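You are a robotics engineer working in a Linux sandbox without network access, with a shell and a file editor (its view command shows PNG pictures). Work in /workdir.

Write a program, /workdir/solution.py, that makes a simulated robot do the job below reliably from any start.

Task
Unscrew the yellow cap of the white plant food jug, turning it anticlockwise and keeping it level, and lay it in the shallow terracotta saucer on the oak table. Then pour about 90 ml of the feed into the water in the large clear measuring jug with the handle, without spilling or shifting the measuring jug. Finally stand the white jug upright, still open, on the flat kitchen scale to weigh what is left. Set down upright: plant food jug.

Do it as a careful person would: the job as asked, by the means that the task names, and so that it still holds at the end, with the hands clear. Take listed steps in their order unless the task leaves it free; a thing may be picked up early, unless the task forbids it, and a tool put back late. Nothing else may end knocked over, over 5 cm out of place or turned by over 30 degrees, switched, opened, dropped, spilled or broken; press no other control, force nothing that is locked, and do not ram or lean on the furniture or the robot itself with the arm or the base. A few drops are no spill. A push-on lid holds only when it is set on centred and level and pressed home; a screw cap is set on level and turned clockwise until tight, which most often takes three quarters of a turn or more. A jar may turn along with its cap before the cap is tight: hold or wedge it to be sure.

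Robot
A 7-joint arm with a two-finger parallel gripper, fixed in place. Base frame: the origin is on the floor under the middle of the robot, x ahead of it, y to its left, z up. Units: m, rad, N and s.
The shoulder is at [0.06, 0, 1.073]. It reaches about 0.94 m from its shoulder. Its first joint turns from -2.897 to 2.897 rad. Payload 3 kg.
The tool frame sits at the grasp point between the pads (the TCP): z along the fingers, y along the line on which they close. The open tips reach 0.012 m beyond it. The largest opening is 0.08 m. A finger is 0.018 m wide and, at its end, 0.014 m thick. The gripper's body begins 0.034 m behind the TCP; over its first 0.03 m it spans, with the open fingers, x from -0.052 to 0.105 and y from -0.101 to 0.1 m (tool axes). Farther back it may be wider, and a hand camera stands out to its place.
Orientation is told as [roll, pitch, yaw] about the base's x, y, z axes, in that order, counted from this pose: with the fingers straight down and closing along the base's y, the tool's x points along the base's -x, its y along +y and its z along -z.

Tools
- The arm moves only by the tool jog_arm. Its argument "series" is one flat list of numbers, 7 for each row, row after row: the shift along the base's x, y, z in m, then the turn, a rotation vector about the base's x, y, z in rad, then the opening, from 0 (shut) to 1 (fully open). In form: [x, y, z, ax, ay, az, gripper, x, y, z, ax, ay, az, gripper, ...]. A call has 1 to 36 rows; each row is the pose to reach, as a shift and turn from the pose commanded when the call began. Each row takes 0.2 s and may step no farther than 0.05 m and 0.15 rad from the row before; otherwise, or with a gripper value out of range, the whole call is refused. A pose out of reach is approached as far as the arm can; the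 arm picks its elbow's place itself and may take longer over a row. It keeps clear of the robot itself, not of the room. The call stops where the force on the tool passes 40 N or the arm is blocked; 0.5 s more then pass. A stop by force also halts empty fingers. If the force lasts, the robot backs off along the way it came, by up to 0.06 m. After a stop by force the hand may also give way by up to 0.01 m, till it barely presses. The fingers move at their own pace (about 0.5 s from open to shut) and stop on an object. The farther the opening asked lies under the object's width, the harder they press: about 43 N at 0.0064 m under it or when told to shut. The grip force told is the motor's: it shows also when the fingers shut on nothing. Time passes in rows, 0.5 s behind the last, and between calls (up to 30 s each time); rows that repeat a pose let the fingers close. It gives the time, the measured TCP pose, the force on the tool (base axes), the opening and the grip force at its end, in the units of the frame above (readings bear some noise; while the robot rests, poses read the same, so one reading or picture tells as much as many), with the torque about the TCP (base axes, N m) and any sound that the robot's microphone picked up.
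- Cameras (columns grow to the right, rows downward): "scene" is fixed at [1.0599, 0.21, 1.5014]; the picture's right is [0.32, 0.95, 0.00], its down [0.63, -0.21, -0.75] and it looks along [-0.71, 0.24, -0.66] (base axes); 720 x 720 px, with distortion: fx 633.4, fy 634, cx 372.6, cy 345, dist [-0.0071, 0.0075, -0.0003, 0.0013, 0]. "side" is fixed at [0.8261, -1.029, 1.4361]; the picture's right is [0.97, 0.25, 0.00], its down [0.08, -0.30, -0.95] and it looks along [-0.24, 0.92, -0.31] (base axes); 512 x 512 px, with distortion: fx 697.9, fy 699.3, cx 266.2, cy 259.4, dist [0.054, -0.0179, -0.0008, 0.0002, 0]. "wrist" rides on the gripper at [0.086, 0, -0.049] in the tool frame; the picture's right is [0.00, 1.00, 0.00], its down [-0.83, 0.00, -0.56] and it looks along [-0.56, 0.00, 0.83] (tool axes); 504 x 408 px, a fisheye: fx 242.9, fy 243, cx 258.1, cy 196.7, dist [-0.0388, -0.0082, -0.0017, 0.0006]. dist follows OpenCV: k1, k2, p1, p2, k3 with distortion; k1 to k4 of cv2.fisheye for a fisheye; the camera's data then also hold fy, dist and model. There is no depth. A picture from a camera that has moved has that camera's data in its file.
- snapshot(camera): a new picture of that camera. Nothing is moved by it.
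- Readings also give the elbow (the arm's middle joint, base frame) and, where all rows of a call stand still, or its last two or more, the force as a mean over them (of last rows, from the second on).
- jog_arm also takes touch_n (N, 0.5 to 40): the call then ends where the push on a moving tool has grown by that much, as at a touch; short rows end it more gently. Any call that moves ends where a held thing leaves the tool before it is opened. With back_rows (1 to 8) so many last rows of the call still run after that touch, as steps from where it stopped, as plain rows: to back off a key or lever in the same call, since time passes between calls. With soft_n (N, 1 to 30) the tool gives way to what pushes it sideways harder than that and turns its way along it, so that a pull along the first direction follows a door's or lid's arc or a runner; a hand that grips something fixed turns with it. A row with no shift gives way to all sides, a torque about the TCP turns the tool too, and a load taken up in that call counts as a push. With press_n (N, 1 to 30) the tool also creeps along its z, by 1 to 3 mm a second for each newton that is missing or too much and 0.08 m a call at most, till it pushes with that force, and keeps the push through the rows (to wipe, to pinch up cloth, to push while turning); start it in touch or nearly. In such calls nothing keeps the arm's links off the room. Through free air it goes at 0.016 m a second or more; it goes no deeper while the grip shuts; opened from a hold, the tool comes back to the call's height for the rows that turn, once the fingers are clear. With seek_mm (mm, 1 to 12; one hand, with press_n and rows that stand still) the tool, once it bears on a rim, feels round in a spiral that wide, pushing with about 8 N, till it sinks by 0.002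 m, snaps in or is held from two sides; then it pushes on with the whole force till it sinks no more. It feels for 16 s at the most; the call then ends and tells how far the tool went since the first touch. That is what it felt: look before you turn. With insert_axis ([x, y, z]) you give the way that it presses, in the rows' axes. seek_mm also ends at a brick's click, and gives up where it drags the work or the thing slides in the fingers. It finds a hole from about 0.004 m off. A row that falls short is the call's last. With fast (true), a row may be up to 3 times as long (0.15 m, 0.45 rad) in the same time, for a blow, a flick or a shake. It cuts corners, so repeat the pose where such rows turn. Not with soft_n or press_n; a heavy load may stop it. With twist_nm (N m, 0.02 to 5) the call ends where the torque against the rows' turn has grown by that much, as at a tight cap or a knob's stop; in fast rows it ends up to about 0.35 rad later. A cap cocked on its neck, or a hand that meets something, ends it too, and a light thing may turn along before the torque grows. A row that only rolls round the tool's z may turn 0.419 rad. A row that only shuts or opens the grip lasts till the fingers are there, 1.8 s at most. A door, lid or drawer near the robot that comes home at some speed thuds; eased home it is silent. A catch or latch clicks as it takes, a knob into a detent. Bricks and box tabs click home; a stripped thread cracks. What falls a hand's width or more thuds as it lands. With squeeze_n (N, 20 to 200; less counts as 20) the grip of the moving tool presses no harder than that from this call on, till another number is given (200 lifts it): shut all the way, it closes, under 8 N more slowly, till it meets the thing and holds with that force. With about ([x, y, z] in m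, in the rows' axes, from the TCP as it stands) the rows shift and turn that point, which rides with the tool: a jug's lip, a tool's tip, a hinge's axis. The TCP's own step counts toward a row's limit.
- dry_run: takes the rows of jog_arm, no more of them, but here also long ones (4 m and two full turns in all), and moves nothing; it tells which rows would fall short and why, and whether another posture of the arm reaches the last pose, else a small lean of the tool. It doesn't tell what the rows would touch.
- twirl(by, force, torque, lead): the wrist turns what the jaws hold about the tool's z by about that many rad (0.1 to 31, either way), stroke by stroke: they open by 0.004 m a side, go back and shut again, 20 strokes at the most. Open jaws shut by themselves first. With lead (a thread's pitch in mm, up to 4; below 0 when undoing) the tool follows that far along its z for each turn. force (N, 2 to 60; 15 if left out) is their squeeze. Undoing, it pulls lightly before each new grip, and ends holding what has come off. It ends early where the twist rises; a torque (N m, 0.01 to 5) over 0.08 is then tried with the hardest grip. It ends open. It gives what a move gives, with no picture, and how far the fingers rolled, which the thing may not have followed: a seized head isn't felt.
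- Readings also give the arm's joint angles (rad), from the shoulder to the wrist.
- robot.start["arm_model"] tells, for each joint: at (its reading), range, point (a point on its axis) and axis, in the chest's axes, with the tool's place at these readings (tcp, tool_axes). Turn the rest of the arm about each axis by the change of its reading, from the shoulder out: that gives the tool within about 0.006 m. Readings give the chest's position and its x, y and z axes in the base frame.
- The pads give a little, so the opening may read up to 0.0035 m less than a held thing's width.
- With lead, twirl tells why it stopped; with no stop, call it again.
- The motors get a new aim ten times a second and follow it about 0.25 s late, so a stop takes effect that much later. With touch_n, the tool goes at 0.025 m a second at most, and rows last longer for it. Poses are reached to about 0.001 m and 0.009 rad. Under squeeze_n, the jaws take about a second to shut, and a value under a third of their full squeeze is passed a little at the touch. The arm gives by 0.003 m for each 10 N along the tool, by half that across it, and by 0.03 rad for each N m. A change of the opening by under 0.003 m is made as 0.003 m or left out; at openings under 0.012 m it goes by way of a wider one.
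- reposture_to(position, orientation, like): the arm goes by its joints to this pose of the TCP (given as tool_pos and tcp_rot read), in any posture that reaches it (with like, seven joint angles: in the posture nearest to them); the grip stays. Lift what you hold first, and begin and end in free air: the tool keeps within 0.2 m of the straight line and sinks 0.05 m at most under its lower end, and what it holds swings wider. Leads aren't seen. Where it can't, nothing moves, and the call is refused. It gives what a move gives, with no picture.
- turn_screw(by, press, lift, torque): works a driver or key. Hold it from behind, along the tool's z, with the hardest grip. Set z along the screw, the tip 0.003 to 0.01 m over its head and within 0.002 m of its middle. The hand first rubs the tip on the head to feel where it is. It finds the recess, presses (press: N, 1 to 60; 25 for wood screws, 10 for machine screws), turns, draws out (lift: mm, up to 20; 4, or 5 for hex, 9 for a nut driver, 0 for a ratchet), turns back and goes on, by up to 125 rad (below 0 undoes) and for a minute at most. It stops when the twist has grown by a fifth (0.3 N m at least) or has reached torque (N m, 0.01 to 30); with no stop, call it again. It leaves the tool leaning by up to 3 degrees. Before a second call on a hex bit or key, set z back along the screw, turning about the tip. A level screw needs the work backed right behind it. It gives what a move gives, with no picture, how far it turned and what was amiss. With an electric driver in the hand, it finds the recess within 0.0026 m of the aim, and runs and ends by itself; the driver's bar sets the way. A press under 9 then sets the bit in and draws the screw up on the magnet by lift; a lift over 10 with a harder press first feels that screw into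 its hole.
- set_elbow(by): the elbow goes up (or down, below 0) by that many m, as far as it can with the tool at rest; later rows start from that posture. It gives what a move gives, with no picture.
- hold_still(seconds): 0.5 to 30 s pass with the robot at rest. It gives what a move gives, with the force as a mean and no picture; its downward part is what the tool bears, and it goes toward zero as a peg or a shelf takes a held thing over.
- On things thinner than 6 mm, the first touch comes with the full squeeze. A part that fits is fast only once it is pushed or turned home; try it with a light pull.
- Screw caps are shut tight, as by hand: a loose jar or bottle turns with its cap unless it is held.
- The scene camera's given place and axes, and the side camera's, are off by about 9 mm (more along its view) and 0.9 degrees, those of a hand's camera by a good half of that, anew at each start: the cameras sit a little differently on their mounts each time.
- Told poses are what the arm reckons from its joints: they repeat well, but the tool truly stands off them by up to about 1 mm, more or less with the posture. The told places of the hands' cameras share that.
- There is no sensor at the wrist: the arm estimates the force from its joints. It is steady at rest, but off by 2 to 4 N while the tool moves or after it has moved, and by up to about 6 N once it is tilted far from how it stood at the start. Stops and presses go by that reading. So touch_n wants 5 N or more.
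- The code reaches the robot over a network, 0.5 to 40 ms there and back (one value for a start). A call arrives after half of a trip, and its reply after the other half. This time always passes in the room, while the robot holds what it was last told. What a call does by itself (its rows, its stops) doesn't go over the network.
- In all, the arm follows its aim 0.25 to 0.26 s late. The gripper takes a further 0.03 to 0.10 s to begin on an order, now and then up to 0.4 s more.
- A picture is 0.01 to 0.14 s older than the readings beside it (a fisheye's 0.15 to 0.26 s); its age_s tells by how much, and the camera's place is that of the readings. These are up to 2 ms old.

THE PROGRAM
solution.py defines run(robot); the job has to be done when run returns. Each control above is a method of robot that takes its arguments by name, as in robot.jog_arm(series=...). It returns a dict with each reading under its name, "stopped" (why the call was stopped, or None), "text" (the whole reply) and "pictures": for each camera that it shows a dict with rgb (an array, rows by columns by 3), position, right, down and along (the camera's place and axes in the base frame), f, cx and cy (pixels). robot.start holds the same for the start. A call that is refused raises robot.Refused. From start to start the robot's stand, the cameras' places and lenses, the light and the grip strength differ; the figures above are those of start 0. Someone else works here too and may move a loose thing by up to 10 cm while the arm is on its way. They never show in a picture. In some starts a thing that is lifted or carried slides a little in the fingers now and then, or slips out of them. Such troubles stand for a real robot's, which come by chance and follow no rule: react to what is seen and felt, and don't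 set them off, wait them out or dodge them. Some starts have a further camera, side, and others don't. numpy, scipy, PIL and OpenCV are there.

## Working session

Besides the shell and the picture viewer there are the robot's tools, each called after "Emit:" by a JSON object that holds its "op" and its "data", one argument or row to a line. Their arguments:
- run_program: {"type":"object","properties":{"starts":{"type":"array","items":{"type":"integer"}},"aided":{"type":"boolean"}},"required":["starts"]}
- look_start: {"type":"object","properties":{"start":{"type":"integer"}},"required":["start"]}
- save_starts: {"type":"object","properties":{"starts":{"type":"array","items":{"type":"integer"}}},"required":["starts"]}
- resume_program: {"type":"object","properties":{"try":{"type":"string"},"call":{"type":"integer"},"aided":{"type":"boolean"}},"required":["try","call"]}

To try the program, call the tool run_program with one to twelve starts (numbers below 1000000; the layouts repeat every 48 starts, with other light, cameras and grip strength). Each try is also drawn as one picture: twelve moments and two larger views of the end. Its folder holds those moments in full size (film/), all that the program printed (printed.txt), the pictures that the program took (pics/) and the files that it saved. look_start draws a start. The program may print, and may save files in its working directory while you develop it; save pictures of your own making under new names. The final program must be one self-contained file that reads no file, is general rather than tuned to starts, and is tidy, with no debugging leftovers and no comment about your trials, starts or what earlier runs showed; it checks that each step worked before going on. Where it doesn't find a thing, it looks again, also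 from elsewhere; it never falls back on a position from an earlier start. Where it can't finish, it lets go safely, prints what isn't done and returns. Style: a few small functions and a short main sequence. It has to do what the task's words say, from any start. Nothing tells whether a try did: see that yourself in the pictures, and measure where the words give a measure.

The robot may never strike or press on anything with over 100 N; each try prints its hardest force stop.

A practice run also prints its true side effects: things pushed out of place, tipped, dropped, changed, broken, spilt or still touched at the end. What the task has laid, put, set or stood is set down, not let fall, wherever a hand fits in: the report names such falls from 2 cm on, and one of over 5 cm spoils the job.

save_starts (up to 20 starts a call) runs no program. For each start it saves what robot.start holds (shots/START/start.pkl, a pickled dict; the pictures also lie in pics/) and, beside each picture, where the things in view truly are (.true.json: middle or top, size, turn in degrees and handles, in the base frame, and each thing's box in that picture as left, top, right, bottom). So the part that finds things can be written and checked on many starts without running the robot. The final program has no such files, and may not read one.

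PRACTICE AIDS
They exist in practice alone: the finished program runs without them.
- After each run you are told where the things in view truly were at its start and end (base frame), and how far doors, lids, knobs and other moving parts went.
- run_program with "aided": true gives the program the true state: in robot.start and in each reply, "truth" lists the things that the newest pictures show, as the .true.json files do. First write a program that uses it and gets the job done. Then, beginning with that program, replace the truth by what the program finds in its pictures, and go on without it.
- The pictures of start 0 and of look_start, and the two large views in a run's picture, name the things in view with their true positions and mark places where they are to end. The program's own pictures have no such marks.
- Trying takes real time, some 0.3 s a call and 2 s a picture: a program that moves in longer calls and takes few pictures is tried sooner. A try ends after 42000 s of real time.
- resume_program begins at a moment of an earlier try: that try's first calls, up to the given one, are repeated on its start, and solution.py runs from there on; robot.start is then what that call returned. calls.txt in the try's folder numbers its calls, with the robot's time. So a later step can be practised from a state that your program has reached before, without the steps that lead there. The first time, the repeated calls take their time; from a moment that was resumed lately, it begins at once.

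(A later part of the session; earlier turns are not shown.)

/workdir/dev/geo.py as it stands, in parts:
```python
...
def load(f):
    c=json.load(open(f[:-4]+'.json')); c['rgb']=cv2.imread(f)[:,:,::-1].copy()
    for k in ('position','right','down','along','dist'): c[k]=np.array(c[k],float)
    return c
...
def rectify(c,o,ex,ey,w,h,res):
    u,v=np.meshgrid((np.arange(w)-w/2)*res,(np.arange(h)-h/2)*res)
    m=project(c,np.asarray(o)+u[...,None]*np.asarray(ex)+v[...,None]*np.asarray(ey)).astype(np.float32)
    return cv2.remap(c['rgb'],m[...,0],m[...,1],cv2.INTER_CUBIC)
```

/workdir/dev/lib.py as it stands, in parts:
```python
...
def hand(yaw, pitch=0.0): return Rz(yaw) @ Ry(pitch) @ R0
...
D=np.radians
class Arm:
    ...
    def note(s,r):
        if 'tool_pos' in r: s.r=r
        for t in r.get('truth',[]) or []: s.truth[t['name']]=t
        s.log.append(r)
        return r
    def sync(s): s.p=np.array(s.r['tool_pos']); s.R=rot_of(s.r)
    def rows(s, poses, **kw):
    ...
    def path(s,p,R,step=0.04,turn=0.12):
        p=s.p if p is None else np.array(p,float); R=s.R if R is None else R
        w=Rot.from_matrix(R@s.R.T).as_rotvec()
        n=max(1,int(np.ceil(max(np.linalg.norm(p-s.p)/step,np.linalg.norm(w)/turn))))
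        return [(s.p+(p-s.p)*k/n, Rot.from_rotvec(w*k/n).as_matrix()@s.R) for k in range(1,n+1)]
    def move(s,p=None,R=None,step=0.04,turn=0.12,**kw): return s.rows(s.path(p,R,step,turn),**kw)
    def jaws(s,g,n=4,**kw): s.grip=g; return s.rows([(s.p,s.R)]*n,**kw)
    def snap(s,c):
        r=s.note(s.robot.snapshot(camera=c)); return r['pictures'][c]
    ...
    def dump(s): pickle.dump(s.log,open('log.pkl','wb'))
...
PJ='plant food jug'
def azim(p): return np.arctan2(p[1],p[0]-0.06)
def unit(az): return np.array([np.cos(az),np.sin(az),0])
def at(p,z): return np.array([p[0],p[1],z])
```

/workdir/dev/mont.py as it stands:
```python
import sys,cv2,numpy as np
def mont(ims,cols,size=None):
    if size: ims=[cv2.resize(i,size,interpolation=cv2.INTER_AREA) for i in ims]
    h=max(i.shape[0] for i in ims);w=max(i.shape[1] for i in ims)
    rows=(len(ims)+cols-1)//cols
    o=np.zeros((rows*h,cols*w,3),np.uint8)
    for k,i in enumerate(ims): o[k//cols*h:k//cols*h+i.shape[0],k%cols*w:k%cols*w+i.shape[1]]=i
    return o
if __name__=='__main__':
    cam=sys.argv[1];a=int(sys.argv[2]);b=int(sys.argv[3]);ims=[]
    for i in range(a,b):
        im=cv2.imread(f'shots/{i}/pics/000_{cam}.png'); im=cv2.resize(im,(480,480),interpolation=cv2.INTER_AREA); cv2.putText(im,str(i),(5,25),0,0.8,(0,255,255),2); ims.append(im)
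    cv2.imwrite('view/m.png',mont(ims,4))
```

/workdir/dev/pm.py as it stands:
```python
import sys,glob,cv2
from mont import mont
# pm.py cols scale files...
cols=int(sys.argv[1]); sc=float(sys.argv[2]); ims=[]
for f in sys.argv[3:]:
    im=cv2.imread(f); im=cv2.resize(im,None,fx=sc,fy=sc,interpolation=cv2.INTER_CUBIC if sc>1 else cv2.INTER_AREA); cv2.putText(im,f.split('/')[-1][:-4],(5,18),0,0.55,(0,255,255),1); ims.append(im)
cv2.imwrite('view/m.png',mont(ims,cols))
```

```bash
cd /workdir; ls runs/016_start0/pics runs/016_start0/film; sed -n 42,62p runs/016_start0/calls.txt; python dev/pm.py 3 1.0 $(ls runs/016_start0/pics/*wrist.png | head -3); python - <<'EOF'
import pickle
import os
f='runs/016_start0/log.pkl'
L=pickle.load(open(f,'rb'))
for r in L[:26]:
    t=[x for x in r.get('truth',[]) if x['name']=='plant food jug']
    print(r.get('t'),r.get('tool_pos'),r.get('ft_force'),r.get('opening'),[(x['centre'],x['yaw'],x['tilt'],x['handles']) for x in t])
EOF
```

```text
runs/016_start0/film:
00_71s.png
01_78s.png
02_83s.png
03_88s.png
04_94s.png
05_101s.png
06_115s.png
07_121s.png
08_128s.png
09_135s.png
10_142s.png
11_147s.png

runs/016_start0/pics:
063_wrist.json
063_wrist.png
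069_wrist.json
069_wrist.png
079_wrist.json
079_wrist.png
089_wrist.json
089_wrist.png
100_wrist.json
100_wrist.png
42 77.8 s jog_arm
43 83.1 s jog_arm
44 85.2 s jog_arm
45 87.3 s jog_arm
46 88.4 s jog_arm
47 89.9 s jog_arm
48 91.6 s jog_arm
49 91.6 s snapshot
50 94.1 s jog_arm
51 95.6 s jog_arm
52 101.1 s hold_still
53 101.1 s snapshot
54 103.4 s jog_arm
55 106.0 s jog_arm
56 107.9 s jog_arm
57 109.3 s jog_arm
58 111.2 s jog_arm
59 113.5 s jog_arm
60 115.0 s jog_arm
61 115.0 s snapshot
62 116.5 s jog_arm
74.5 [0.4601, 0.5311, 1.0501] [0.7, -0.4, -1.8] 0.0796 [([0.763, 0.198, 0.813], -178.0, 0, [[0.719, 0.197, 0.827]])]
77.8 [0.4601, 0.5312, 1.0497] [2.3, 0.6, -2.6] 0.0308 [([0.763, 0.198, 0.813], -178.0, 0, [[0.719, 0.197, 0.827]])]
83.1 [0.7663, 0.0989, 1.0997] [-2.2, -0.3, -3.2] 0.0308 [([0.763, 0.198, 0.813], -178.0, 0, [[0.719, 0.197, 0.827]])]
85.2 [0.6725, 0.091, 0.9632] [-2.8, 2.8, 2.0] 0.0308 [([0.763, 0.198, 0.813], -178.0, 0, [[0.719, 0.197, 0.827]])]
87.3 [0.6919, 0.1346, 0.851] [-4.2, 2.3, 0.9] 0.0308 [([0.763, 0.198, 0.813], -178.0, 0, [[0.719, 0.197, 0.827]])]
88.4 [0.7076, 0.173, 0.8401] [-3.2, 1.4, 0.1] 0.0308 [([0.763, 0.198, 0.813], -178.0, 0, [[0.719, 0.197, 0.827]])]
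89.9 [0.7165, 0.1937, 0.8339] [-6.9, -2.0, 1.4] 0.0304 [([0.763, 0.198, 0.813], -178.0, 0, [[0.719, 0.197, 0.827]])]
91.6 [0.7175, 0.1929, 0.8338] [-3.1, -1.0, -0.2] 0.025 [([0.762, 0.198, 0.813], -179.0, 0, [[0.718, 0.197, 0.827]])]
None None None None [([0.762, 0.198, 0.813], -179.0, 0, [[0.718, 0.197, 0.827]])]
94.1 [0.717, 0.1954, 0.8453] [-3.1, 1.3, -21.4] 0.0248 [([0.761, 0.197, 0.823], -180.0, 7, [[0.717, 0.198, 0.839]])]
95.6 [0.7166, 0.1955, 0.8573] [-2.8, 1.7, -19.7] 0.0248 [([0.76, 0.197, 0.835], 180.0, 7, [[0.717, 0.198, 0.851]])]
101.1 [0.7167, 0.1954, 0.8573] [-2.8, 1.7, -19.6] 0.0248 [([0.76, 0.196, 0.835], 180.0, 8, [[0.717, 0.198, 0.851]])]
None None None None [([0.76, 0.196, 0.835], 180.0, 8, [[0.717, 0.198, 0.851]])]
103.4 [0.7174, 0.1949, 0.837] [-5.0, 0.4, -6.2] 0.0248 [([0.761, 0.196, 0.817], 180.0, 6, [[0.718, 0.198, 0.831]])]
106.0 [0.7164, 0.1953, 0.8374] [-5.3, 0.8, -5.4] 0.0304 [([0.763, 0.194, 0.815], 170.0, 3, [[0.72, 0.202, 0.831]])]
107.9 [0.6913, 0.1358, 0.8491] [-0.2, 3.6, -12.4] 0.0308 [([0.733, 0.139, 0.821], 167.0, 13, [[0.694, 0.147, 0.845]])]
109.3 [0.6631, 0.0892, 0.877] [-10.5, 1.3, 1.9] 0.0196 [([0.704, 0.096, 0.822], 164.0, 18, [[0.664, 0.111, 0.84]])]
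111.2 [0.68, 0.1253, 0.8582] [-2.5, 0.6, 0.9] 0.0304 [([0.765, 0.193, 0.761], 149.0, 90, [[0.734, 0.228, 0.761]])]
113.5 [0.69, 0.1422, 0.8523] [-2.9, 2.0, -0.9] 0.0304 [([0.765, 0.193, 0.761], 149.0, 90, [[0.734, 0.228, 0.761]])]
115.0 [0.69, 0.1422, 0.8523] [-2.9, 2.0, -0.9] 0.0 [([0.765, 0.193, 0.761], 149.0, 90, [[0.734, 0.228, 0.761]])]
None None None None [([0.765, 0.193, 0.761], 149.0, 90, [[0.734, 0.228, 0.761]])]
116.5 [0.6902, 0.1423, 0.8644] [-1.2, 2.6, -1.3] 0.0 [([0.765, 0.193, 0.761], 149.0, 90, [[0.734, 0.228, 0.761]])]
118.0 [0.6898, 0.1423, 0.8529] [-1.0, 0.5, 1.0] 0.0 [([0.765, 0.193, 0.761], 149.0, 90, [[0.734, 0.228, 0.761]])]
119.5 [0.6898, 0.1423, 0.8529] [-1.0, 0.5, 1.1] 0.03 [([0.765, 0.193, 0.761], 149.0, 90, [[0.734, 0.228, 0.761]])]
121.4 [0.6613, 0.0886, 0.8723] [-1.2, 1.3, -0.5] 0.03 [([0.765, 0.193, 0.761], 149.0, 90, [[0.734, 0.228, 0.761]])]
123.0 [0.676, 0.1596, 0.8083] [-3.6, 2.6, 4.1] 0.03 [([0.772, 0.203, 0.762], 148.0, 89, [[0.741, 0.237, 0.761]])]
```

View /workdir/view/m.png

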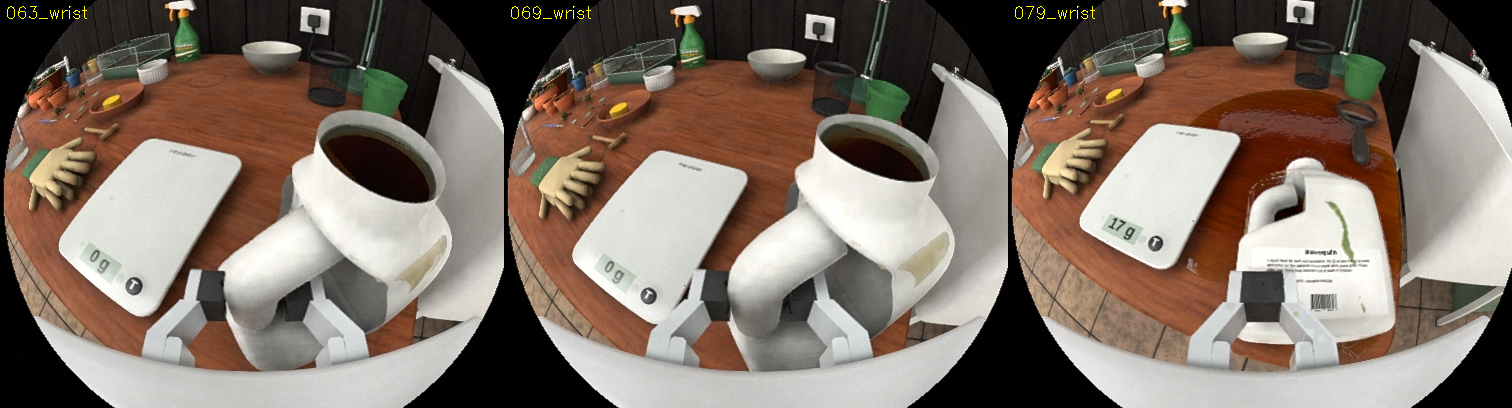

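```bash
cd /workdir; cat >> dev/lib.py <<'EOF'
def js(a,tag):
    r=a.r; t=a.truth[PJ]
    print('%-7s'%tag,r['tool_pos'],r.get('mean force',r['ft_force']),r['wrist_torque'],r['opening'],'| C',t['centre'],'H',t['handles'][0],t['yaw'],t['tilt'])
    if t['tilt']>14 and tag!='pour': a.dump(); raise SystemExit
EOF
cat > dev/e14.py <<'EOF'
def run(robot):
    a=Arm(robot); a.grip=0.40
    t=a.truth[PJ]; C=np.array(t['centre']); f=D(t['yaw'])+np.pi
    a.move(None,hand(azim(a.p)))
    a.move(at(C,1.1)-0.1*unit(f+np.pi/2),hand(azim(C)-np.pi/2,D(45)))
    first=True
    for beta,th,dz,d in [(25,89,0.002,-0.001),(18,89,0.002,-0.004),(32,89,0.002,0.0)]:
        t=a.truth[PJ]; C=np.array(t['centre']); f=D(t['yaw'])+np.pi
        H=np.array(t['handles'][0])-0.001*unit(f)+[0,0,dz]; R=hand(f+np.pi/2-D(beta)+np.pi,D(th))
        if first: a.move(H-0.12*R[:,2]+[0,0,0.1],R); first=False
        a.move(H-0.07*R[:,2],R); a.move(H-0.027*R[:,2],step=0.02); a.move(H+d*R[:,2],step=0.005)
        print('==',beta,th,dz,d,a.r['joint angles']); js(a,'at')
        a.jaws(0.0); js(a,'shut'); a.snap('wrist'); p0=a.p.copy()
        a.move(a.p+[0,0,0.024],step=0.003); js(a,'lift')
        a.note(robot.hold_still(seconds=5)); js(a,'held'); a.snap('wrist')
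        a.move(p0+[0,0,0.004],step=0.003); js(a,'down')
        for k in range(7):
            a.move(a.p+[0,0,-0.002]); js(a,'down')
            if a.r['ft_force'][2]>2: break
        a.jaws(0.42); js(a,'open'); a.snap('wrist'); a.sync()
        for k in range(3): a.move(a.p-0.012*R[:,2],step=0.004); js(a,'back')
        a.grip=0.40; a.move(a.p-0.04*R[:,2],step=0.01)
    a.dump()
EOF
cat dev/lib.py dev/e14.py > solution.py
```

```text
(no output)
```

Emit:
{"op": "resume_program", "data": {
  "try": "013_start0",
  "call": 41,
  "aided": true
}}

```text
start 0: the program ran to its end; ended at 164 s after 63 calls; force stops 0; side effects: none; picture: runs/017_start0/film.png
truly, at the start (base frame, m): plant food jug middle [0.46, 0.531, 0.845], turned -45.0 degrees; measuring jug middle [0.235, 0.743, 0.792], turned 85.0 degrees; kitchen scale pan top [0.663, 0.38, 0.738], turned -45.0 degrees; lid middle [0.46, 0.531, 0.931], turned -45.0 degrees
truly, at the end (base frame, m): plant food jug middle [0.793, 0.219, 0.813], turned 167.0 degrees; measuring jug middle [0.235, 0.743, 0.792], turned 85.0 degrees; kitchen scale pan top [0.663, 0.38, 0.738], turned -45.0 degrees; kitchen scale tare button middle [0.629, 0.268, 0.739], slid to -0.0 (shut 0.0, open 0.002); kitchen scale middle [0.651, 0.368, 0.729], turned -45.0 degrees; magnifying glass middle [0.976, 0.332, 0.729], turned 47.0 degrees
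truly, parts that move: kitchen scale tare button slides from 0 (shut) to 2 (open) mm: -0 at the start, -0 to -0 on the way, -0 at the end
171.0 0
down    [0.719, 0.1927, 0.8133] [-4.0, 3.0, -0.5] [0.18, 0.02, -0.36] 0.0 | C [0.782, 0.227, 0.813] H [0.738, 0.233, 0.827] 171.0 0
down    [0.7193, 0.1926, 0.8122] [-4.4, 2.4, 2.3] [0.19, -0.03, -0.38] 0.0 | C [0.782, 0.227, 0.813] H [0.738, 0.233, 0.827] 171.0 0
open    [0.719, 0.1926, 0.8123] [-5.22, 1.52, 2.22] [0.39, -0.23, -0.35] 0.0338 | C [0.794, 0.227, 0.813] H [0.75, 0.228, 0.827] 179.0 0
back    [0.7142, 0.1815, 0.8104] [-1.3, 2.0, -1.6] [0.32, 0.04, -0.34] 0.034 | C [0.794, 0.227, 0.813] H [0.75, 0.228, 0.827] 179.0 0
back    [0.7102, 0.1699, 0.8118] [-2.4, -0.2, -3.5] [0.59, -0.27, -0.38] 0.034 | C [0.794, 0.227, 0.813] H [0.75, 0.228, 0.827] 179.0 0
back    [0.7062, 0.1588, 0.8112] [-3.5, 2.6, -0.7] [0.27, -0.18, -0.57] 0.034 | C [0.794, 0.227, 0.813] H [0.75, 0.228, 0.827] 179.0 0
== 32 89 0.002 0.0 [-0.185, 0.93, 0.367, 1.738, 2.032, 1.04, 0.291]
at      [0.7477, 0.2273, 0.8281] [-7.3, -2.1, 2.7] [-0.13, -0.06, -0.41] 0.0308 | C [0.795, 0.227, 0.813] H [0.751, 0.228, 0.827] 179.0 0
shut    [0.7488, 0.227, 0.8284] [-7.78, -0.16, 2.08] [0.0, -0.18, -0.76] 0.0236 | C [0.794, 0.228, 0.813] H [0.75, 0.229, 0.827] 178.0 0
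lift    [0.7494, 0.2286, 0.8521] [-3.4, 2.2, -19.3] [0.37, 0.73, -0.65] 0.0236 | C [0.793, 0.223, 0.833] H [0.75, 0.23, 0.851] 173.0 9
held    [0.7493, 0.2284, 0.852] [-3.45, 2.21, -19.24] [0.36, 0.73, -0.64] 0.0236 | C [0.793, 0.223, 0.833] H [0.75, 0.23, 0.851] 173.0 9
down    [0.7489, 0.228, 0.836] [-5.1, 1.8, -6.1] [0.22, 0.38, -0.5] 0.0236 | C [0.793, 0.223, 0.818] H [0.75, 0.23, 0.835] 173.0 8
down    [0.7493, 0.2281, 0.8352] [-5.8, 1.6, -4.1] [0.22, 0.22, -0.55] 0.0236 | C [0.793, 0.223, 0.818] H [0.75, 0.23, 0.834] 173.0 7
down    [0.7492, 0.228, 0.8342] [-8.1, 0.6, -0.9] [0.29, 0.0, -0.72] 0.0236 | C [0.793, 0.223, 0.818] H [0.75, 0.23, 0.833] 173.0 7
down    [0.7486, 0.2282, 0.8326] [-6.4, 0.3, 2.6] [0.07, 0.06, -0.47] 0.0236 | C [0.793, 0.223, 0.817] H [0.75, 0.23, 0.832] 173.0 6
open    [0.7483, 0.2284, 0.8333] [-4.89, 2.48, -6.69] [0.22, 0.14, -0.53] 0.0332 | C [0.795, 0.22, 0.815] H [0.753, 0.23, 0.829] 167.0 1
back    [0.7425, 0.2182, 0.8276] [-1.6, 4.6, 5.2] [0.1, -0.16, -0.36] 0.0334 | C [0.793, 0.219, 0.813] H [0.75, 0.229, 0.827] 167.0 0
back    [0.7354, 0.2077, 0.8255] [-3.8, 4.2, 1.2] [0.07, 0.01, -0.75] 0.0336 | C [0.793, 0.219, 0.813] H [0.75, 0.229, 0.827] 167.0 0
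back    [0.7291, 0.1979, 0.8267] [-2.3, 4.6, -1.4] [0.21, -0.1, -0.67] 0.0336 | C [0.793, 0.219, 0.813] H [0.75, 0.229, 0.827] 167.0 0
```

```bash
cd /workdir; cat runs/017_start0/printed.txt | cut -c1-170 | head -22
```

```text
== 25 89 0.002 -0.001 [-0.229, 0.899, 0.307, 1.791, 1.803, 1.189, 0.386]
at      [0.7171, 0.196, 0.829] [-5.0, 1.7, 0.6] [-0.12, 0.05, -0.62] 0.0316 | C [0.763, 0.198, 0.813] H [0.719, 0.197, 0.827] -178.0 0
shut    [0.7174, 0.1957, 0.8289] [-3.54, 1.54, 0.99] [-0.33, 0.25, -0.55] 0.0236 | C [0.762, 0.198, 0.813] H [0.718, 0.198, 0.827] -179.0 0
lift    [0.7168, 0.1962, 0.8518] [-3.3, 3.1, -19.8] [0.08, 0.83, -0.67] 0.0236 | C [0.761, 0.196, 0.834] H [0.717, 0.198, 0.85] 178.0 4
held    [0.7168, 0.1962, 0.8517] [-3.29, 3.11, -19.8] [0.07, 0.83, -0.68] 0.0236 | C [0.761, 0.196, 0.834] H [0.717, 0.198, 0.85] 178.0 4
down    [0.7177, 0.1965, 0.833] [-2.0, 1.3, -16.0] [0.1, 0.63, -0.23] 0.0236 | C [0.762, 0.196, 0.816] H [0.718, 0.198, 0.831] 178.0 4
down    [0.7177, 0.1962, 0.8324] [-4.8, 0.5, -8.2] [0.09, 0.49, -0.28] 0.0236 | C [0.762, 0.196, 0.816] H [0.718, 0.198, 0.831] 178.0 4
down    [0.7174, 0.196, 0.832] [-6.1, 0.0, -5.7] [0.23, 0.34, -0.35] 0.0236 | C [0.762, 0.196, 0.816] H [0.718, 0.198, 0.83] 178.0 3
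down    [0.7175, 0.1958, 0.8309] [-6.4, -0.2, -2.4] [0.25, 0.16, -0.32] 0.0236 | C [0.762, 0.196, 0.815] H [0.718, 0.197, 0.829] 178.0 3
down    [0.7174, 0.1959, 0.8304] [-7.2, -0.3, 0.1] [0.26, 0.05, -0.38] 0.0236 | C [0.762, 0.195, 0.815] H [0.718, 0.197, 0.829] 178.0 3
down    [0.7176, 0.1957, 0.8303] [-7.1, -0.6, 3.3] [0.31, 0.1, -0.4] 0.0236 | C [0.762, 0.195, 0.815] H [0.718, 0.197, 0.829] 178.0 3
open    [0.7173, 0.196, 0.8305] [-4.82, 1.82, -3.12] [-0.07, 0.04, -0.41] 0.0334 | C [0.765, 0.194, 0.813] H [0.721, 0.196, 0.827] 178.0 0
back    [0.7132, 0.1877, 0.8266] [-3.7, 5.3, 5.6] [0.17, -0.27, -0.32] 0.0336 | C [0.765, 0.194, 0.813] H [0.721, 0.196, 0.827] 178.0 0
back    [0.7081, 0.1744, 0.824] [-4.2, 3.4, 1.6] [0.16, -0.08, -0.54] 0.0336 | C [0.765, 0.194, 0.813] H [0.721, 0.196, 0.827] 178.0 0
back    [0.703, 0.1629, 0.823] [-2.2, 2.7, -0.9] [0.17, -0.11, -0.43] 0.0336 | C [0.765, 0.194, 0.813] H [0.721, 0.196, 0.827] 178.0 0
== 18 89 0.002 -0.004 [-0.23, 0.918, 0.298, 1.752, 1.723, 1.185, 0.454]
at      [0.7188, 0.1917, 0.8229] [-3.8, -0.7, 2.1] [0.28, -0.72, -0.49] 0.0336 | C [0.782, 0.227, 0.813] H [0.738, 0.233, 0.827] 171.0 0
shut    [0.7182, 0.1928, 0.8208] [-2.46, 1.62, -1.43] [0.22, -0.4, -0.36] 0.0 | C [0.782, 0.227, 0.813] H [0.738, 0.233, 0.827] 171.0 0
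lift    [0.7184, 0.1931, 0.8452] [-1.5, 0.6, -1.8] [0.23, -0.22, -0.28] 0.0 | C [0.782, 0.227, 0.813] H [0.738, 0.233, 0.827] 171.0 0
held    [0.7185, 0.1931, 0.8451] [-1.46, 0.65, -1.8] [0.25, -0.21, -0.26] 0.0 | C [0.782, 0.227, 0.813] H [0.738, 0.233, 0.827] 171.0 0
down    [0.7186, 0.1927, 0.8249] [-3.2, 0.3, 0.9] [0.07, 0.0, -0.22] 0.0 | C [0.782, 0.227, 0.813] H [0.738, 0.233, 0.827] 171.0 0
down    [0.719, 0.1925, 0.823] [-2.6, 1.8, 1.0] [-0.01, 0.01, -0.23] 0.0 | C [0.782, 0.227, 0.813] H [0.738, 0.233, 0.827] 171.0 0
```

```bash
cd /workdir; cat >> dev/lib.py <<'EOF'
SH=np.array([0.06,0,0])
def swing(a,p,R,step=0.025,turn=0.08,**kw):
    r0,r1=np.hypot(*(a.p-SH)[:2]),np.hypot(*(p-SH)[:2]); z0,z1=azim(a.p),azim(p)
    w=Rot.from_matrix(R@a.R.T).as_rotvec()
    n=max(2,int(np.ceil(1.5*max(np.linalg.norm([(z1-z0)*max(r0,r1),r1-r0,p[2]-a.p[2]])/step,np.linalg.norm(w)/turn))))
    ps=[]
    for k in range(1,n+1):
        s=k/n; s=s*s*(3-2*s)
        ps.append((at(SH+(r0+(r1-r0)*s)*unit(z0+(z1-z0)*s),a.p[2]+(p[2]-a.p[2])*s),Rot.from_rotvec(w*s).as_matrix()@a.R))
    return a.rows(ps,**kw)
BETA,THETA=D(25),D(89)
def side_hand(f): return hand(f+np.pi/2-BETA+np.pi,THETA)
def pour_pose(lip,f,phi):
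    T=Rot.from_rotvec(phi*unit(f+np.pi/2)).as_matrix()
    return lip-T@(0.0665*unit(f)+[0,0,0.079]), T@side_hand(f)
EOF
cat > dev/e15.py <<'EOF'
def run(robot):
    a=Arm(robot); a.grip=0.40
    t=a.truth[PJ]; C=np.array(t['centre']); f=D(t['yaw'])+np.pi
    a.move(None,hand(azim(a.p)))
    a.move(at(C,1.1)-0.1*unit(f+np.pi/2),hand(azim(C)-np.pi/2,D(45)))
    H=np.array(t['handles'][0])-0.001*unit(f)+[0,0,0.002]; R=side_hand(f)
    a.move(H-0.12*R[:,2]+[0,0,0.1],R)
    a.move(H-0.07*R[:,2],R); a.move(H-0.027*R[:,2],step=0.02); a.move(H-0.001*R[:,2],step=0.005)
    a.jaws(0.0); js(a,'shut')
    a.move(a.p+[0,0,0.024],step=0.003); js(a,'lift')
    a.move(a.p+[0,0,0.12],step=0.015); js(a,'lift')
    M=np.array([0.233,0.723,0.865]); f=D(90)
    lip=M-0.02*unit(f)+[0,0,0.21]
    swing(a,*pour_pose(lip,f,0)); js(a,'there'); print(a.r['joint angles']); a.snap('wrist'); a.snap('side'); a.snap('scene')
    ph=0
    for p in range(10,41,3):
        ps=[]
        for x in np.linspace(ph,p,4 if p>10 else 8)[1:]: ps.append(pour_pose(lip-[0,0,0.001*x],f,D(x)))
        a.rows(ps); ph=p; print(p,end=' '); js(a,'pour'); a.snap('wrist')
    print(a.r['joint angles']); a.snap('side'); a.snap('scene')
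    a.dump()
EOF
cat dev/lib.py dev/e15.py > solution.py
```

```text
(no output)
```

Emit:
{"op": "resume_program", "data": {
  "try": "013_start0",
  "call": 41,
  "aided": true
}}

```text
start 0: the program ran to its end; ended at 119 s after 38 calls; force stops 0; side effects: plant food tipped; spilled 13 ml or g; plant food is still touched; something was spilt; picture: runs/018_start0/film.png
truly, at the start (base frame, m): plant food jug middle [0.46, 0.531, 0.845], turned -45.0 degrees; measuring jug middle [0.235, 0.743, 0.792], turned 85.0 degrees; kitchen scale pan top [0.663, 0.38, 0.738], turned -45.0 degrees; lid middle [0.46, 0.531, 0.931], turned -45.0 degrees
truly, at the end (base frame, m): plant food jug middle [0.234, 0.625, 0.976], turned -95.0 degrees; measuring jug middle [0.235, 0.743, 0.792], turned 85.0 degrees; kitchen scale pan top [0.663, 0.38, 0.738], turned -45.0 degrees; right work glove middle [0.477, 0.546, 0.744], turned -38.0 degrees; left work glove middle [0.443, 0.52, 0.728], turned -45.0 degrees; leaf cutting middle [0.409, 0.834, 0.723], turned -28.0 degrees; leaf brush middle [0.286, 0.909, 0.725], turned -42.0 degrees; bare-root green succulent middle [0.351, 0.917, 0.727], turned -40.0 degrees; leaf cutting middle [0.46, 0.833, 0.723], turned 52.0 degrees; wooden dibber middle [0.542, 0.638, 0.726], turned -45.0 degrees
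truly, parts that move: kitchen scale tare button slides from 0 (shut) to 2 (open) mm: -0 at the start, -0 to -0 on the way, -0 at the end
shut    [0.7174, 0.1956, 0.829] [-2.64, 1.32, 0.26] [-0.15, 0.05, -0.58] 0.0236 | C [0.762, 0.198, 0.813] H [0.718, 0.197, 0.827] -179.0 0
lift    [0.7171, 0.1963, 0.8515] [-2.8, 2.8, -18.3] [0.02, 0.81, -0.63] 0.0236 | C [0.761, 0.196, 0.834] H [0.717, 0.198, 0.85] 178.0 4
lift    [0.7174, 0.1967, 0.9728] [-3.8, 3.8, -20.3] [0.22, 0.78, -0.72] 0.0236 | C [0.761, 0.196, 0.955] H [0.718, 0.198, 0.971] 178.0 4
there   [0.233, 0.6371, 0.9957] [-0.8, -0.6, -24.3] [-0.42, 0.48, -0.05] 0.0236 | C [0.235, 0.68, 0.978] H [0.231, 0.637, 0.994] -94.0 4
[0.452, 0.794, 0.674, 1.688, 1.103, 1.37, 0.869]
10 pour    [0.2331, 0.6239, 0.9983] [-2.3, 0.0, -24.4] [-0.43, 0.49, 0.02] 0.0236 | C [0.235, 0.664, 0.974] H [0.232, 0.624, 0.997] -94.0 13
13 pour    [0.2328, 0.6203, 1.0] [-2.4, 0.9, -25.0] [-0.41, 0.64, 0.07] 0.0236 | C [0.235, 0.659, 0.973] H [0.231, 0.62, 0.998] -94.0 16
16 pour    [0.2327, 0.6175, 1.0012] [-1.2, -0.5, -24.0] [-0.35, 0.44, -0.07] 0.0236 | C [0.235, 0.654, 0.973] H [0.231, 0.617, 0.999] -94.0 19
19 pour    [0.2325, 0.6147, 1.0027] [-0.9, -0.1, -25.6] [-0.25, 0.58, -0.1] 0.0236 | C [0.234, 0.65, 0.972] H [0.231, 0.614, 1.001] -94.0 22
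22 pour    [0.2323, 0.6118, 1.0046] [-1.5, -0.2, -24.1] [-0.13, 0.46, -0.16] 0.0236 | C [0.234, 0.646, 0.972] H [0.231, 0.611, 1.003] -94.0 24
25 pour    [0.2325, 0.6098, 1.0061] [-1.5, -0.1, -23.7] [-0.09, 0.24, -0.17] 0.0236 | C [0.235, 0.642, 0.972] H [0.231, 0.609, 1.004] -94.0 28
28 pour    [0.2326, 0.6072, 1.0086] [-0.2, 1.1, -25.4] [-0.01, 0.34, 0.2] 0.0236 | C [0.235, 0.637, 0.973] H [0.231, 0.606, 1.007] -94.0 30
31 pour    [0.2322, 0.6061, 1.0094] [-1.0, -0.1, -22.8] [0.03, 0.32, -0.04] 0.0236 | C [0.234, 0.634, 0.972] H [0.231, 0.605, 1.008] -95.0 33
34 pour    [0.2329, 0.6042, 1.0126] [-2.1, -1.3, -23.8] [-0.02, 0.48, -0.18] 0.0236 | C [0.235, 0.63, 0.974] H [0.231, 0.603, 1.011] -95.0 37
37 pour    [0.2326, 0.6023, 1.0147] [-1.1, -2.8, -23.7] [-0.02, 0.58, -0.17] 0.0236 | C [0.234, 0.626, 0.975] H [0.231, 0.601, 1.013] -95.0 39
40 pour    [0.2323, 0.6022, 1.017] [-1.0, 1.0, -22.5] [-0.08, 0.3, 0.18] 0.0236 | C [0.234, 0.625, 0.976] H [0.231, 0.601, 1.015] -95.0 42
[0.503, 0.585, 0.578, 1.759, 0.965, 1.391, 1.581]
```

```bash
cd /workdir; cat runs/018_start0/printed.txt | cut -c1-170 | head -7;  python dev/pm.py 4 0.9 runs/018_start0/pics/*wrist.png
```

```text
shut    [0.7174, 0.1956, 0.829] [-2.64, 1.32, 0.26] [-0.15, 0.05, -0.58] 0.0236 | C [0.762, 0.198, 0.813] H [0.718, 0.197, 0.827] -179.0 0
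lift    [0.7171, 0.1963, 0.8515] [-2.8, 2.8, -18.3] [0.02, 0.81, -0.63] 0.0236 | C [0.761, 0.196, 0.834] H [0.717, 0.198, 0.85] 178.0 4
lift    [0.7174, 0.1967, 0.9728] [-3.8, 3.8, -20.3] [0.22, 0.78, -0.72] 0.0236 | C [0.761, 0.196, 0.955] H [0.718, 0.198, 0.971] 178.0 4
there   [0.233, 0.6371, 0.9957] [-0.8, -0.6, -24.3] [-0.42, 0.48, -0.05] 0.0236 | C [0.235, 0.68, 0.978] H [0.231, 0.637, 0.994] -94.0 4
[0.452, 0.794, 0.674, 1.688, 1.103, 1.37, 0.869]
10 pour    [0.2331, 0.6239, 0.9983] [-2.3, 0.0, -24.4] [-0.43, 0.49, 0.02] 0.0236 | C [0.235, 0.664, 0.974] H [0.232, 0.624, 0.997] -94.0 13
13 pour    [0.2328, 0.6203, 1.0] [-2.4, 0.9, -25.0] [-0.41, 0.64, 0.07] 0.0236 | C [0.235, 0.659, 0.973] H [0.231, 0.62, 0.998] -94.0 16
```

View /workdir/view/m.png

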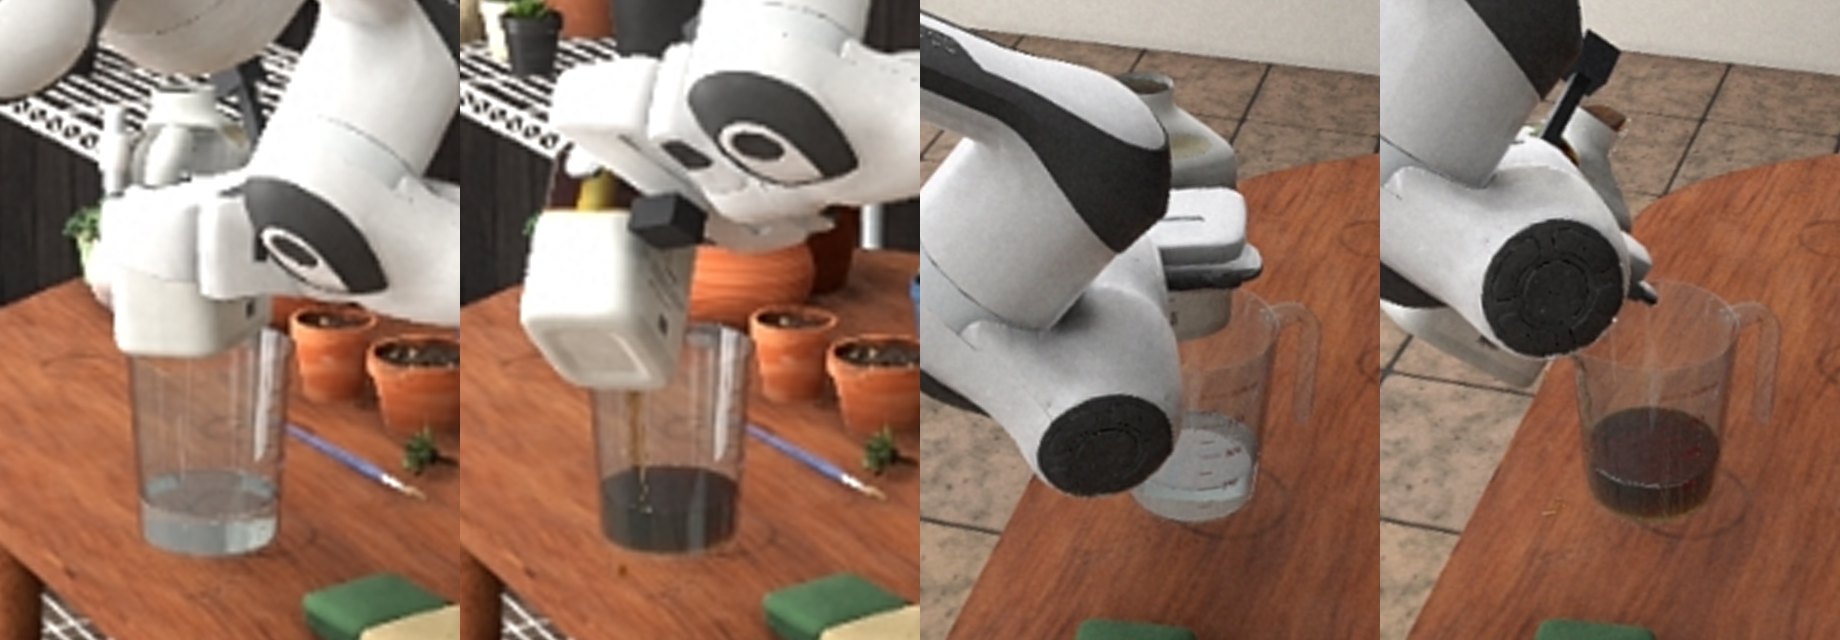

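```bash
cd /workdir; ls runs/018_start0/pics/*.png; python - <<'EOF'
import sys; sys.path.insert(0,'dev')
from geo import *; from mont import mont; import glob
ims=[]
for f in sorted(glob.glob('runs/018_start0/pics/*side.png'))+sorted(glob.glob('runs/018_start0/pics/*scene.png')):
    c=load(f); M=np.array([0.233,0.70,0.88]); d=M-c['position']; d/=np.linalg.norm(d); ex=np.cross(d,[0,0,1]); ex/=np.linalg.norm(ex); ey=np.cross(d,ex)
    ims.append(rectify(c,M,ex,ey,460,640,0.0007)[:,:,::-1].copy())
cv2.imwrite('view/m.png',mont(ims,4))
EOF
```

```text
runs/018_start0/pics/069_wrist.png
runs/018_start0/pics/070_side.png
runs/018_start0/pics/071_scene.png
runs/018_start0/pics/073_wrist.png
runs/018_start0/pics/075_wrist.png
runs/018_start0/pics/077_wrist.png
runs/018_start0/pics/079_wrist.png
runs/018_start0/pics/082_wrist.png
runs/018_start0/pics/084_wrist.png
runs/018_start0/pics/086_wrist.png
runs/018_start0/pics/088_wrist.png
runs/018_start0/pics/090_wrist.png
runs/018_start0/pics/093_wrist.png
runs/018_start0/pics/095_wrist.png
runs/018_start0/pics/096_side.png
runs/018_start0/pics/097_scene.png
```

View /workdir/view/m.png

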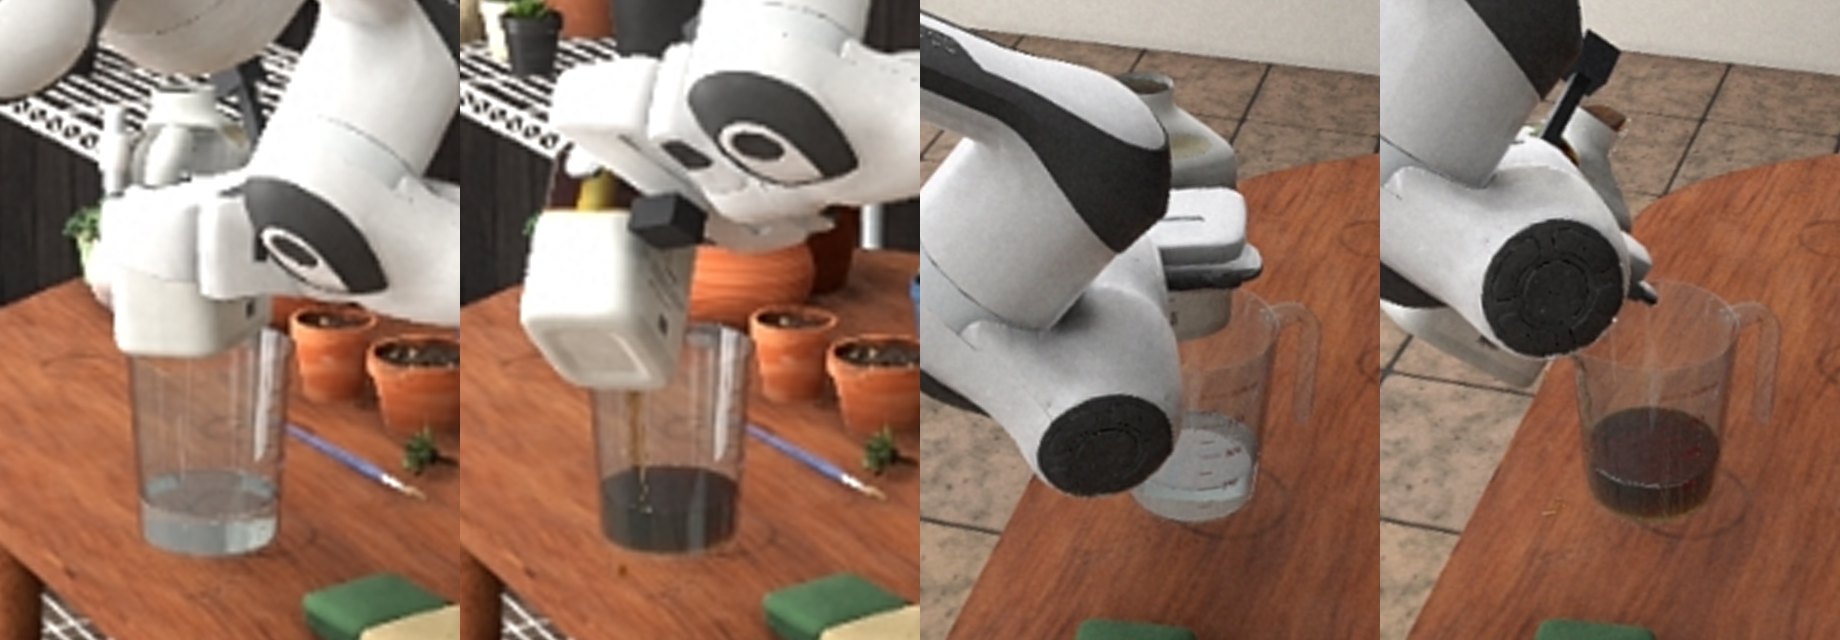

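```bash
cd /workdir; sed -n '50,90p' runs/018_start0/calls.txt | tr '\n' ';'; ls runs/018_start0/film; python - <<'EOF'
import sys; sys.path.insert(0,'dev')
from geo import *; from mont import mont; import glob
ims=[]
for f in ['runs/018_start0/pics/071_scene.png','runs/018_start0/pics/097_scene.png','runs/018_start0/pics/096_side.png']:
    c=load(f); ims.append(rectify(c,[0.233,0.70,0.72],[1,0,0],[0,-1,0],600,600,0.0006)[:,:,::-1].copy())
cv2.imwrite('view/m.png',mont(ims,3))
EOF
cat > solution.py <<'EOF'
def run(robot):
    robot.hold_still(seconds=5)
    robot.snapshot(camera='side'); robot.snapshot(camera='scene'); robot.snapshot(camera='wrist')
EOF
```

```text
50 95.8 s jog_arm;51 103.5 s jog_arm;52 105.2 s jog_arm;53 105.2 s snapshot;54 105.2 s snapshot;55 105.3 s snapshot;56 107.2 s jog_arm;57 107.2 s snapshot;58 108.3 s jog_arm;59 108.3 s snapshot;60 109.5 s jog_arm;61 109.5 s snapshot;62 110.8 s jog_arm;63 110.8 s snapshot;64 111.9 s jog_arm;65 111.9 s snapshot;66 113.0 s jog_arm;67 113.0 s snapshot;68 114.1 s jog_arm;69 114.1 s snapshot;70 116.0 s jog_arm;71 116.0 s snapshot;72 117.1 s jog_arm;73 117.2 s snapshot;74 118.3 s jog_arm;75 118.3 s snapshot;76 119.4 s jog_arm;77 119.4 s snapshot;78 119.4 s snapshot;79 119.5 s snapshot;00_71s.png
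01_78s.png
02_85s.png
03_91s.png
04_96s.png
05_104s.png
06_104s.png
07_105s.png
08_112s.png
09_118s.png
10_119s.png
11_119s.png
```

View /workdir/view/m.png

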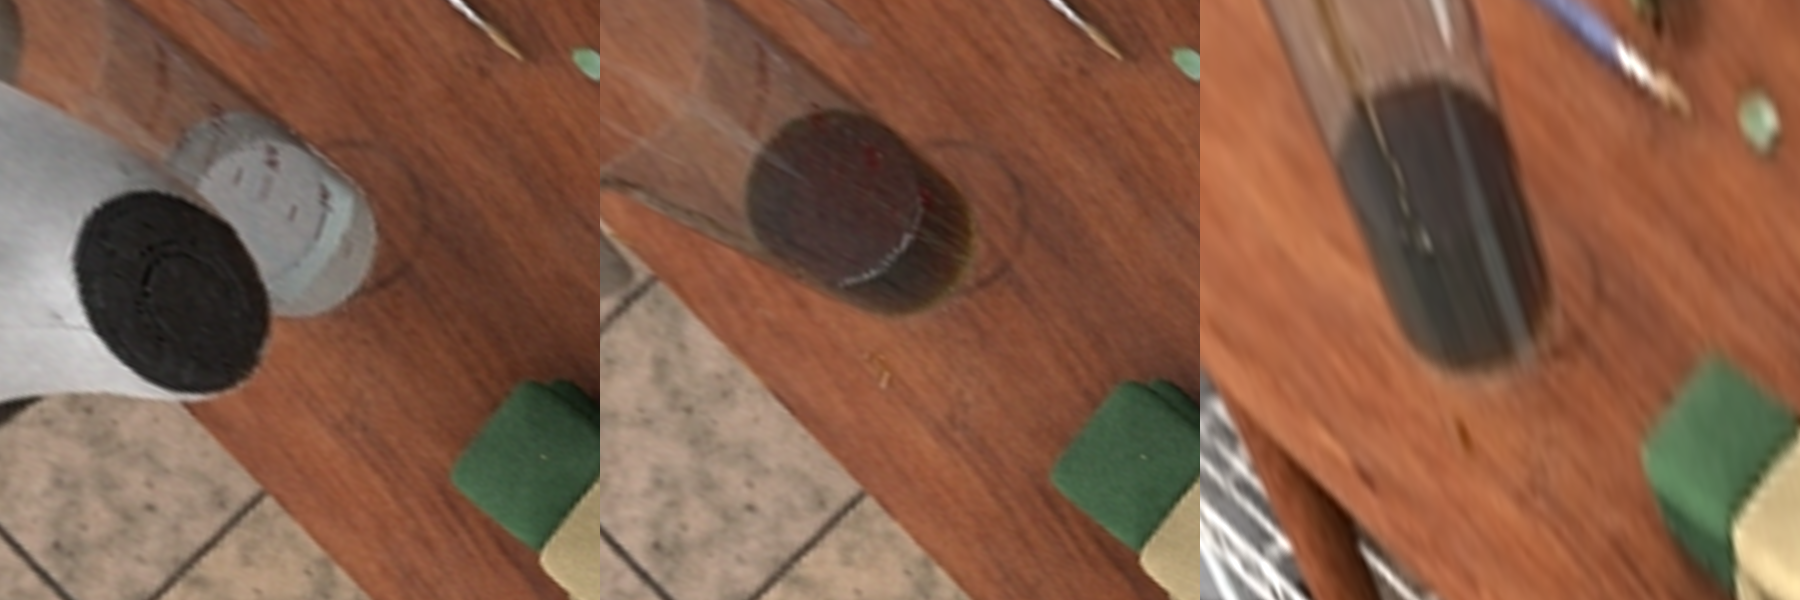

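View /workdir/runs/018_start0/film.png

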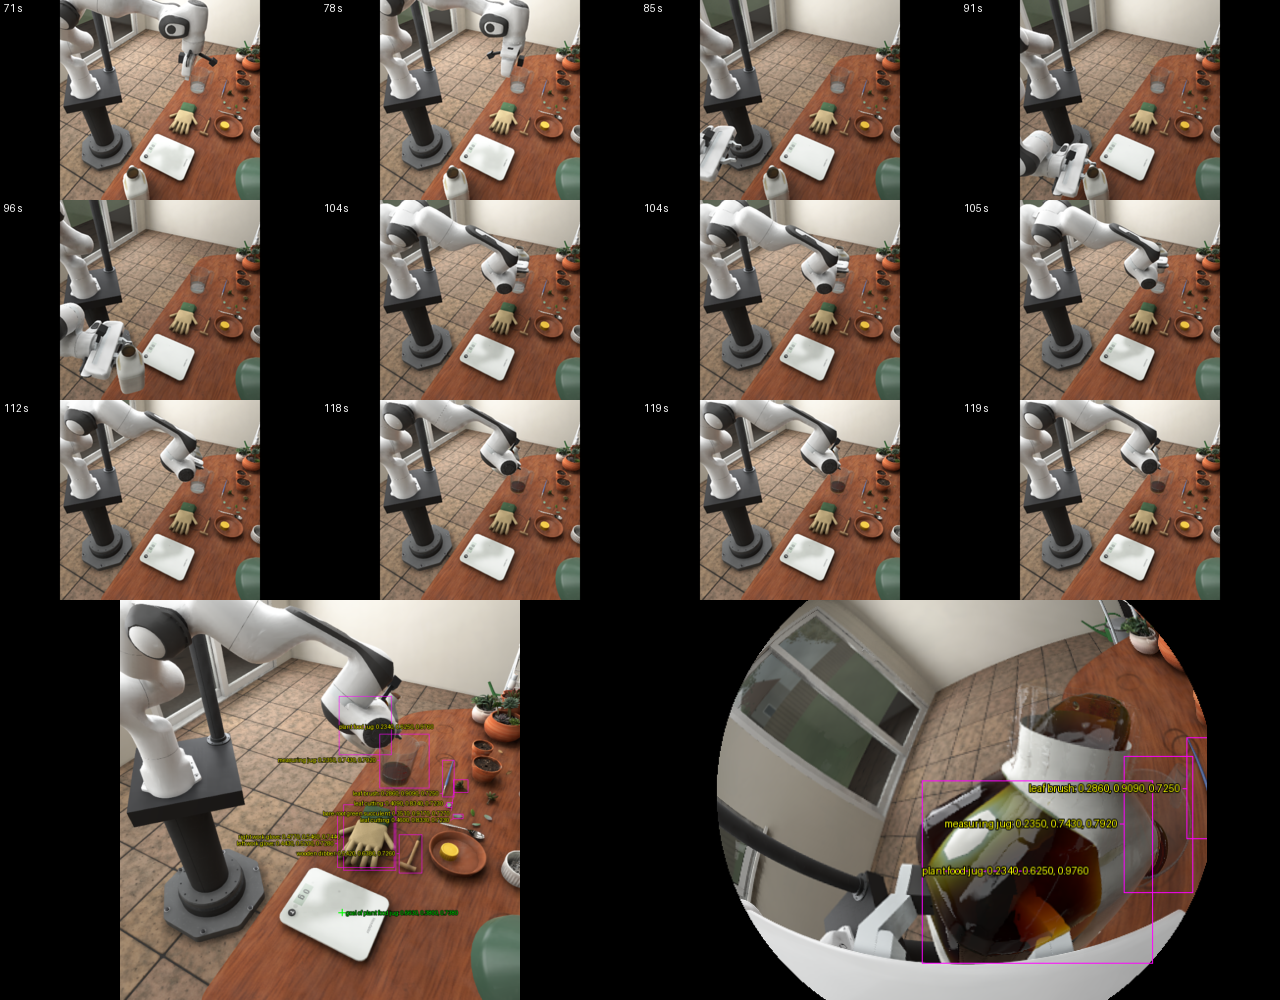

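```bash
cd /workdir; cat >> dev/lib.py <<'EOF'
def pour_at(M,f,ph):
    x=D(ph+2.5); back=0.188*np.sin(x)-0.0385*np.cos(x); drop=0.188*np.cos(x)+0.0385*np.sin(x)
    return pour_pose(M+min(0.032,back/2)*unit(f)+[0,0,drop+0.02],f,D(ph))
def tilt(a,M,f,p0,p1,rate):
    n=max(1,int(np.ceil(abs(p1-p0)/rate))); a.rows([pour_at(M,f,x) for x in np.linspace(p0,p1,n+1)[1:]])
def weigh(a,S):
    f=azim(S)-D(14); R=side_hand(f); H=at(S,0.738+0.109)-0.045*unit(f)
    swing(a,at(H,a.p[2]),R); a.move(H+[0,0,0.008],step=0.012); F0=a.r['ft_force'][2]
    for k in range(10):
        a.move(a.p+[0,0,-0.002])
        if a.r['ft_force'][2]>-1: break
    js(a,'down'); a.jaws(0.42); js(a,'open')
    a.move(at(a.p,H[2])-0.01*R[:,2],step=0.003); js(a,'back'); a.move(a.p-0.03*R[:,2],step=0.005); js(a,'back')
    a.move(a.p-0.04*R[:,2]); a.move(a.p+[-0.03,0,0.05]); a.snap('wrist'); a.snap('scene'); a.snap('side')
EOF
cat > dev/e16.py <<'EOF'
def run(robot):
    a=Arm(robot); a.grip=0.0
    M=np.array([0.236,0.723,0.865]); f=D(90)
    a.move(*pour_at(M,f,0),step=0.01); tilt(a,M,f,0,20,1.5); ph=20
    for p in range(22,47,4):
        tilt(a,M,f,ph,p,1); ph=p; a.note(robot.hold_still(seconds=2)); print(p,end=' '); js(a,'pour'); a.snap('side'); a.snap('scene'); a.snap('wrist')
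    tilt(a,M,f,ph,0,2); js(a,'up')
    weigh(a,np.array([0.663,0.381,0.738]))
    a.dump()
EOF
cat dev/lib.py dev/e16.py > solution.py
cat > dev/pv.py <<'EOF'
import sys,glob; from geo import *; from mont import mont
run,cam=sys.argv[1],sys.argv[2]; M=np.array(eval(sys.argv[3]) if len(sys.argv)>3 else [0.233,0.71,0.80]); ims=[]
for f in sorted(glob.glob(f'runs/{run}/pics/*{cam}.png')):
    c=load(f); d=M-c['position']; d/=np.linalg.norm(d); ex=np.cross(d,[0,0,1]); ex/=np.linalg.norm(ex); ey=np.cross(d,ex)
    im=rectify(c,M,ex,ey,240,330,0.0008)[:,:,::-1].copy(); cv2.putText(im,f.split('/')[-1][:3],(5,18),0,0.55,(0,255,255),1); ims.append(im)
cv2.imwrite('view/m.png',mont(ims,8))
EOF
```

```text
(no output)
```

Emit:
{"op": "resume_program", "data": {
  "try": "018_start0",
  "call": 52,
  "aided": true
}}

```text
start 0: the simulator could not run this start; take another
```

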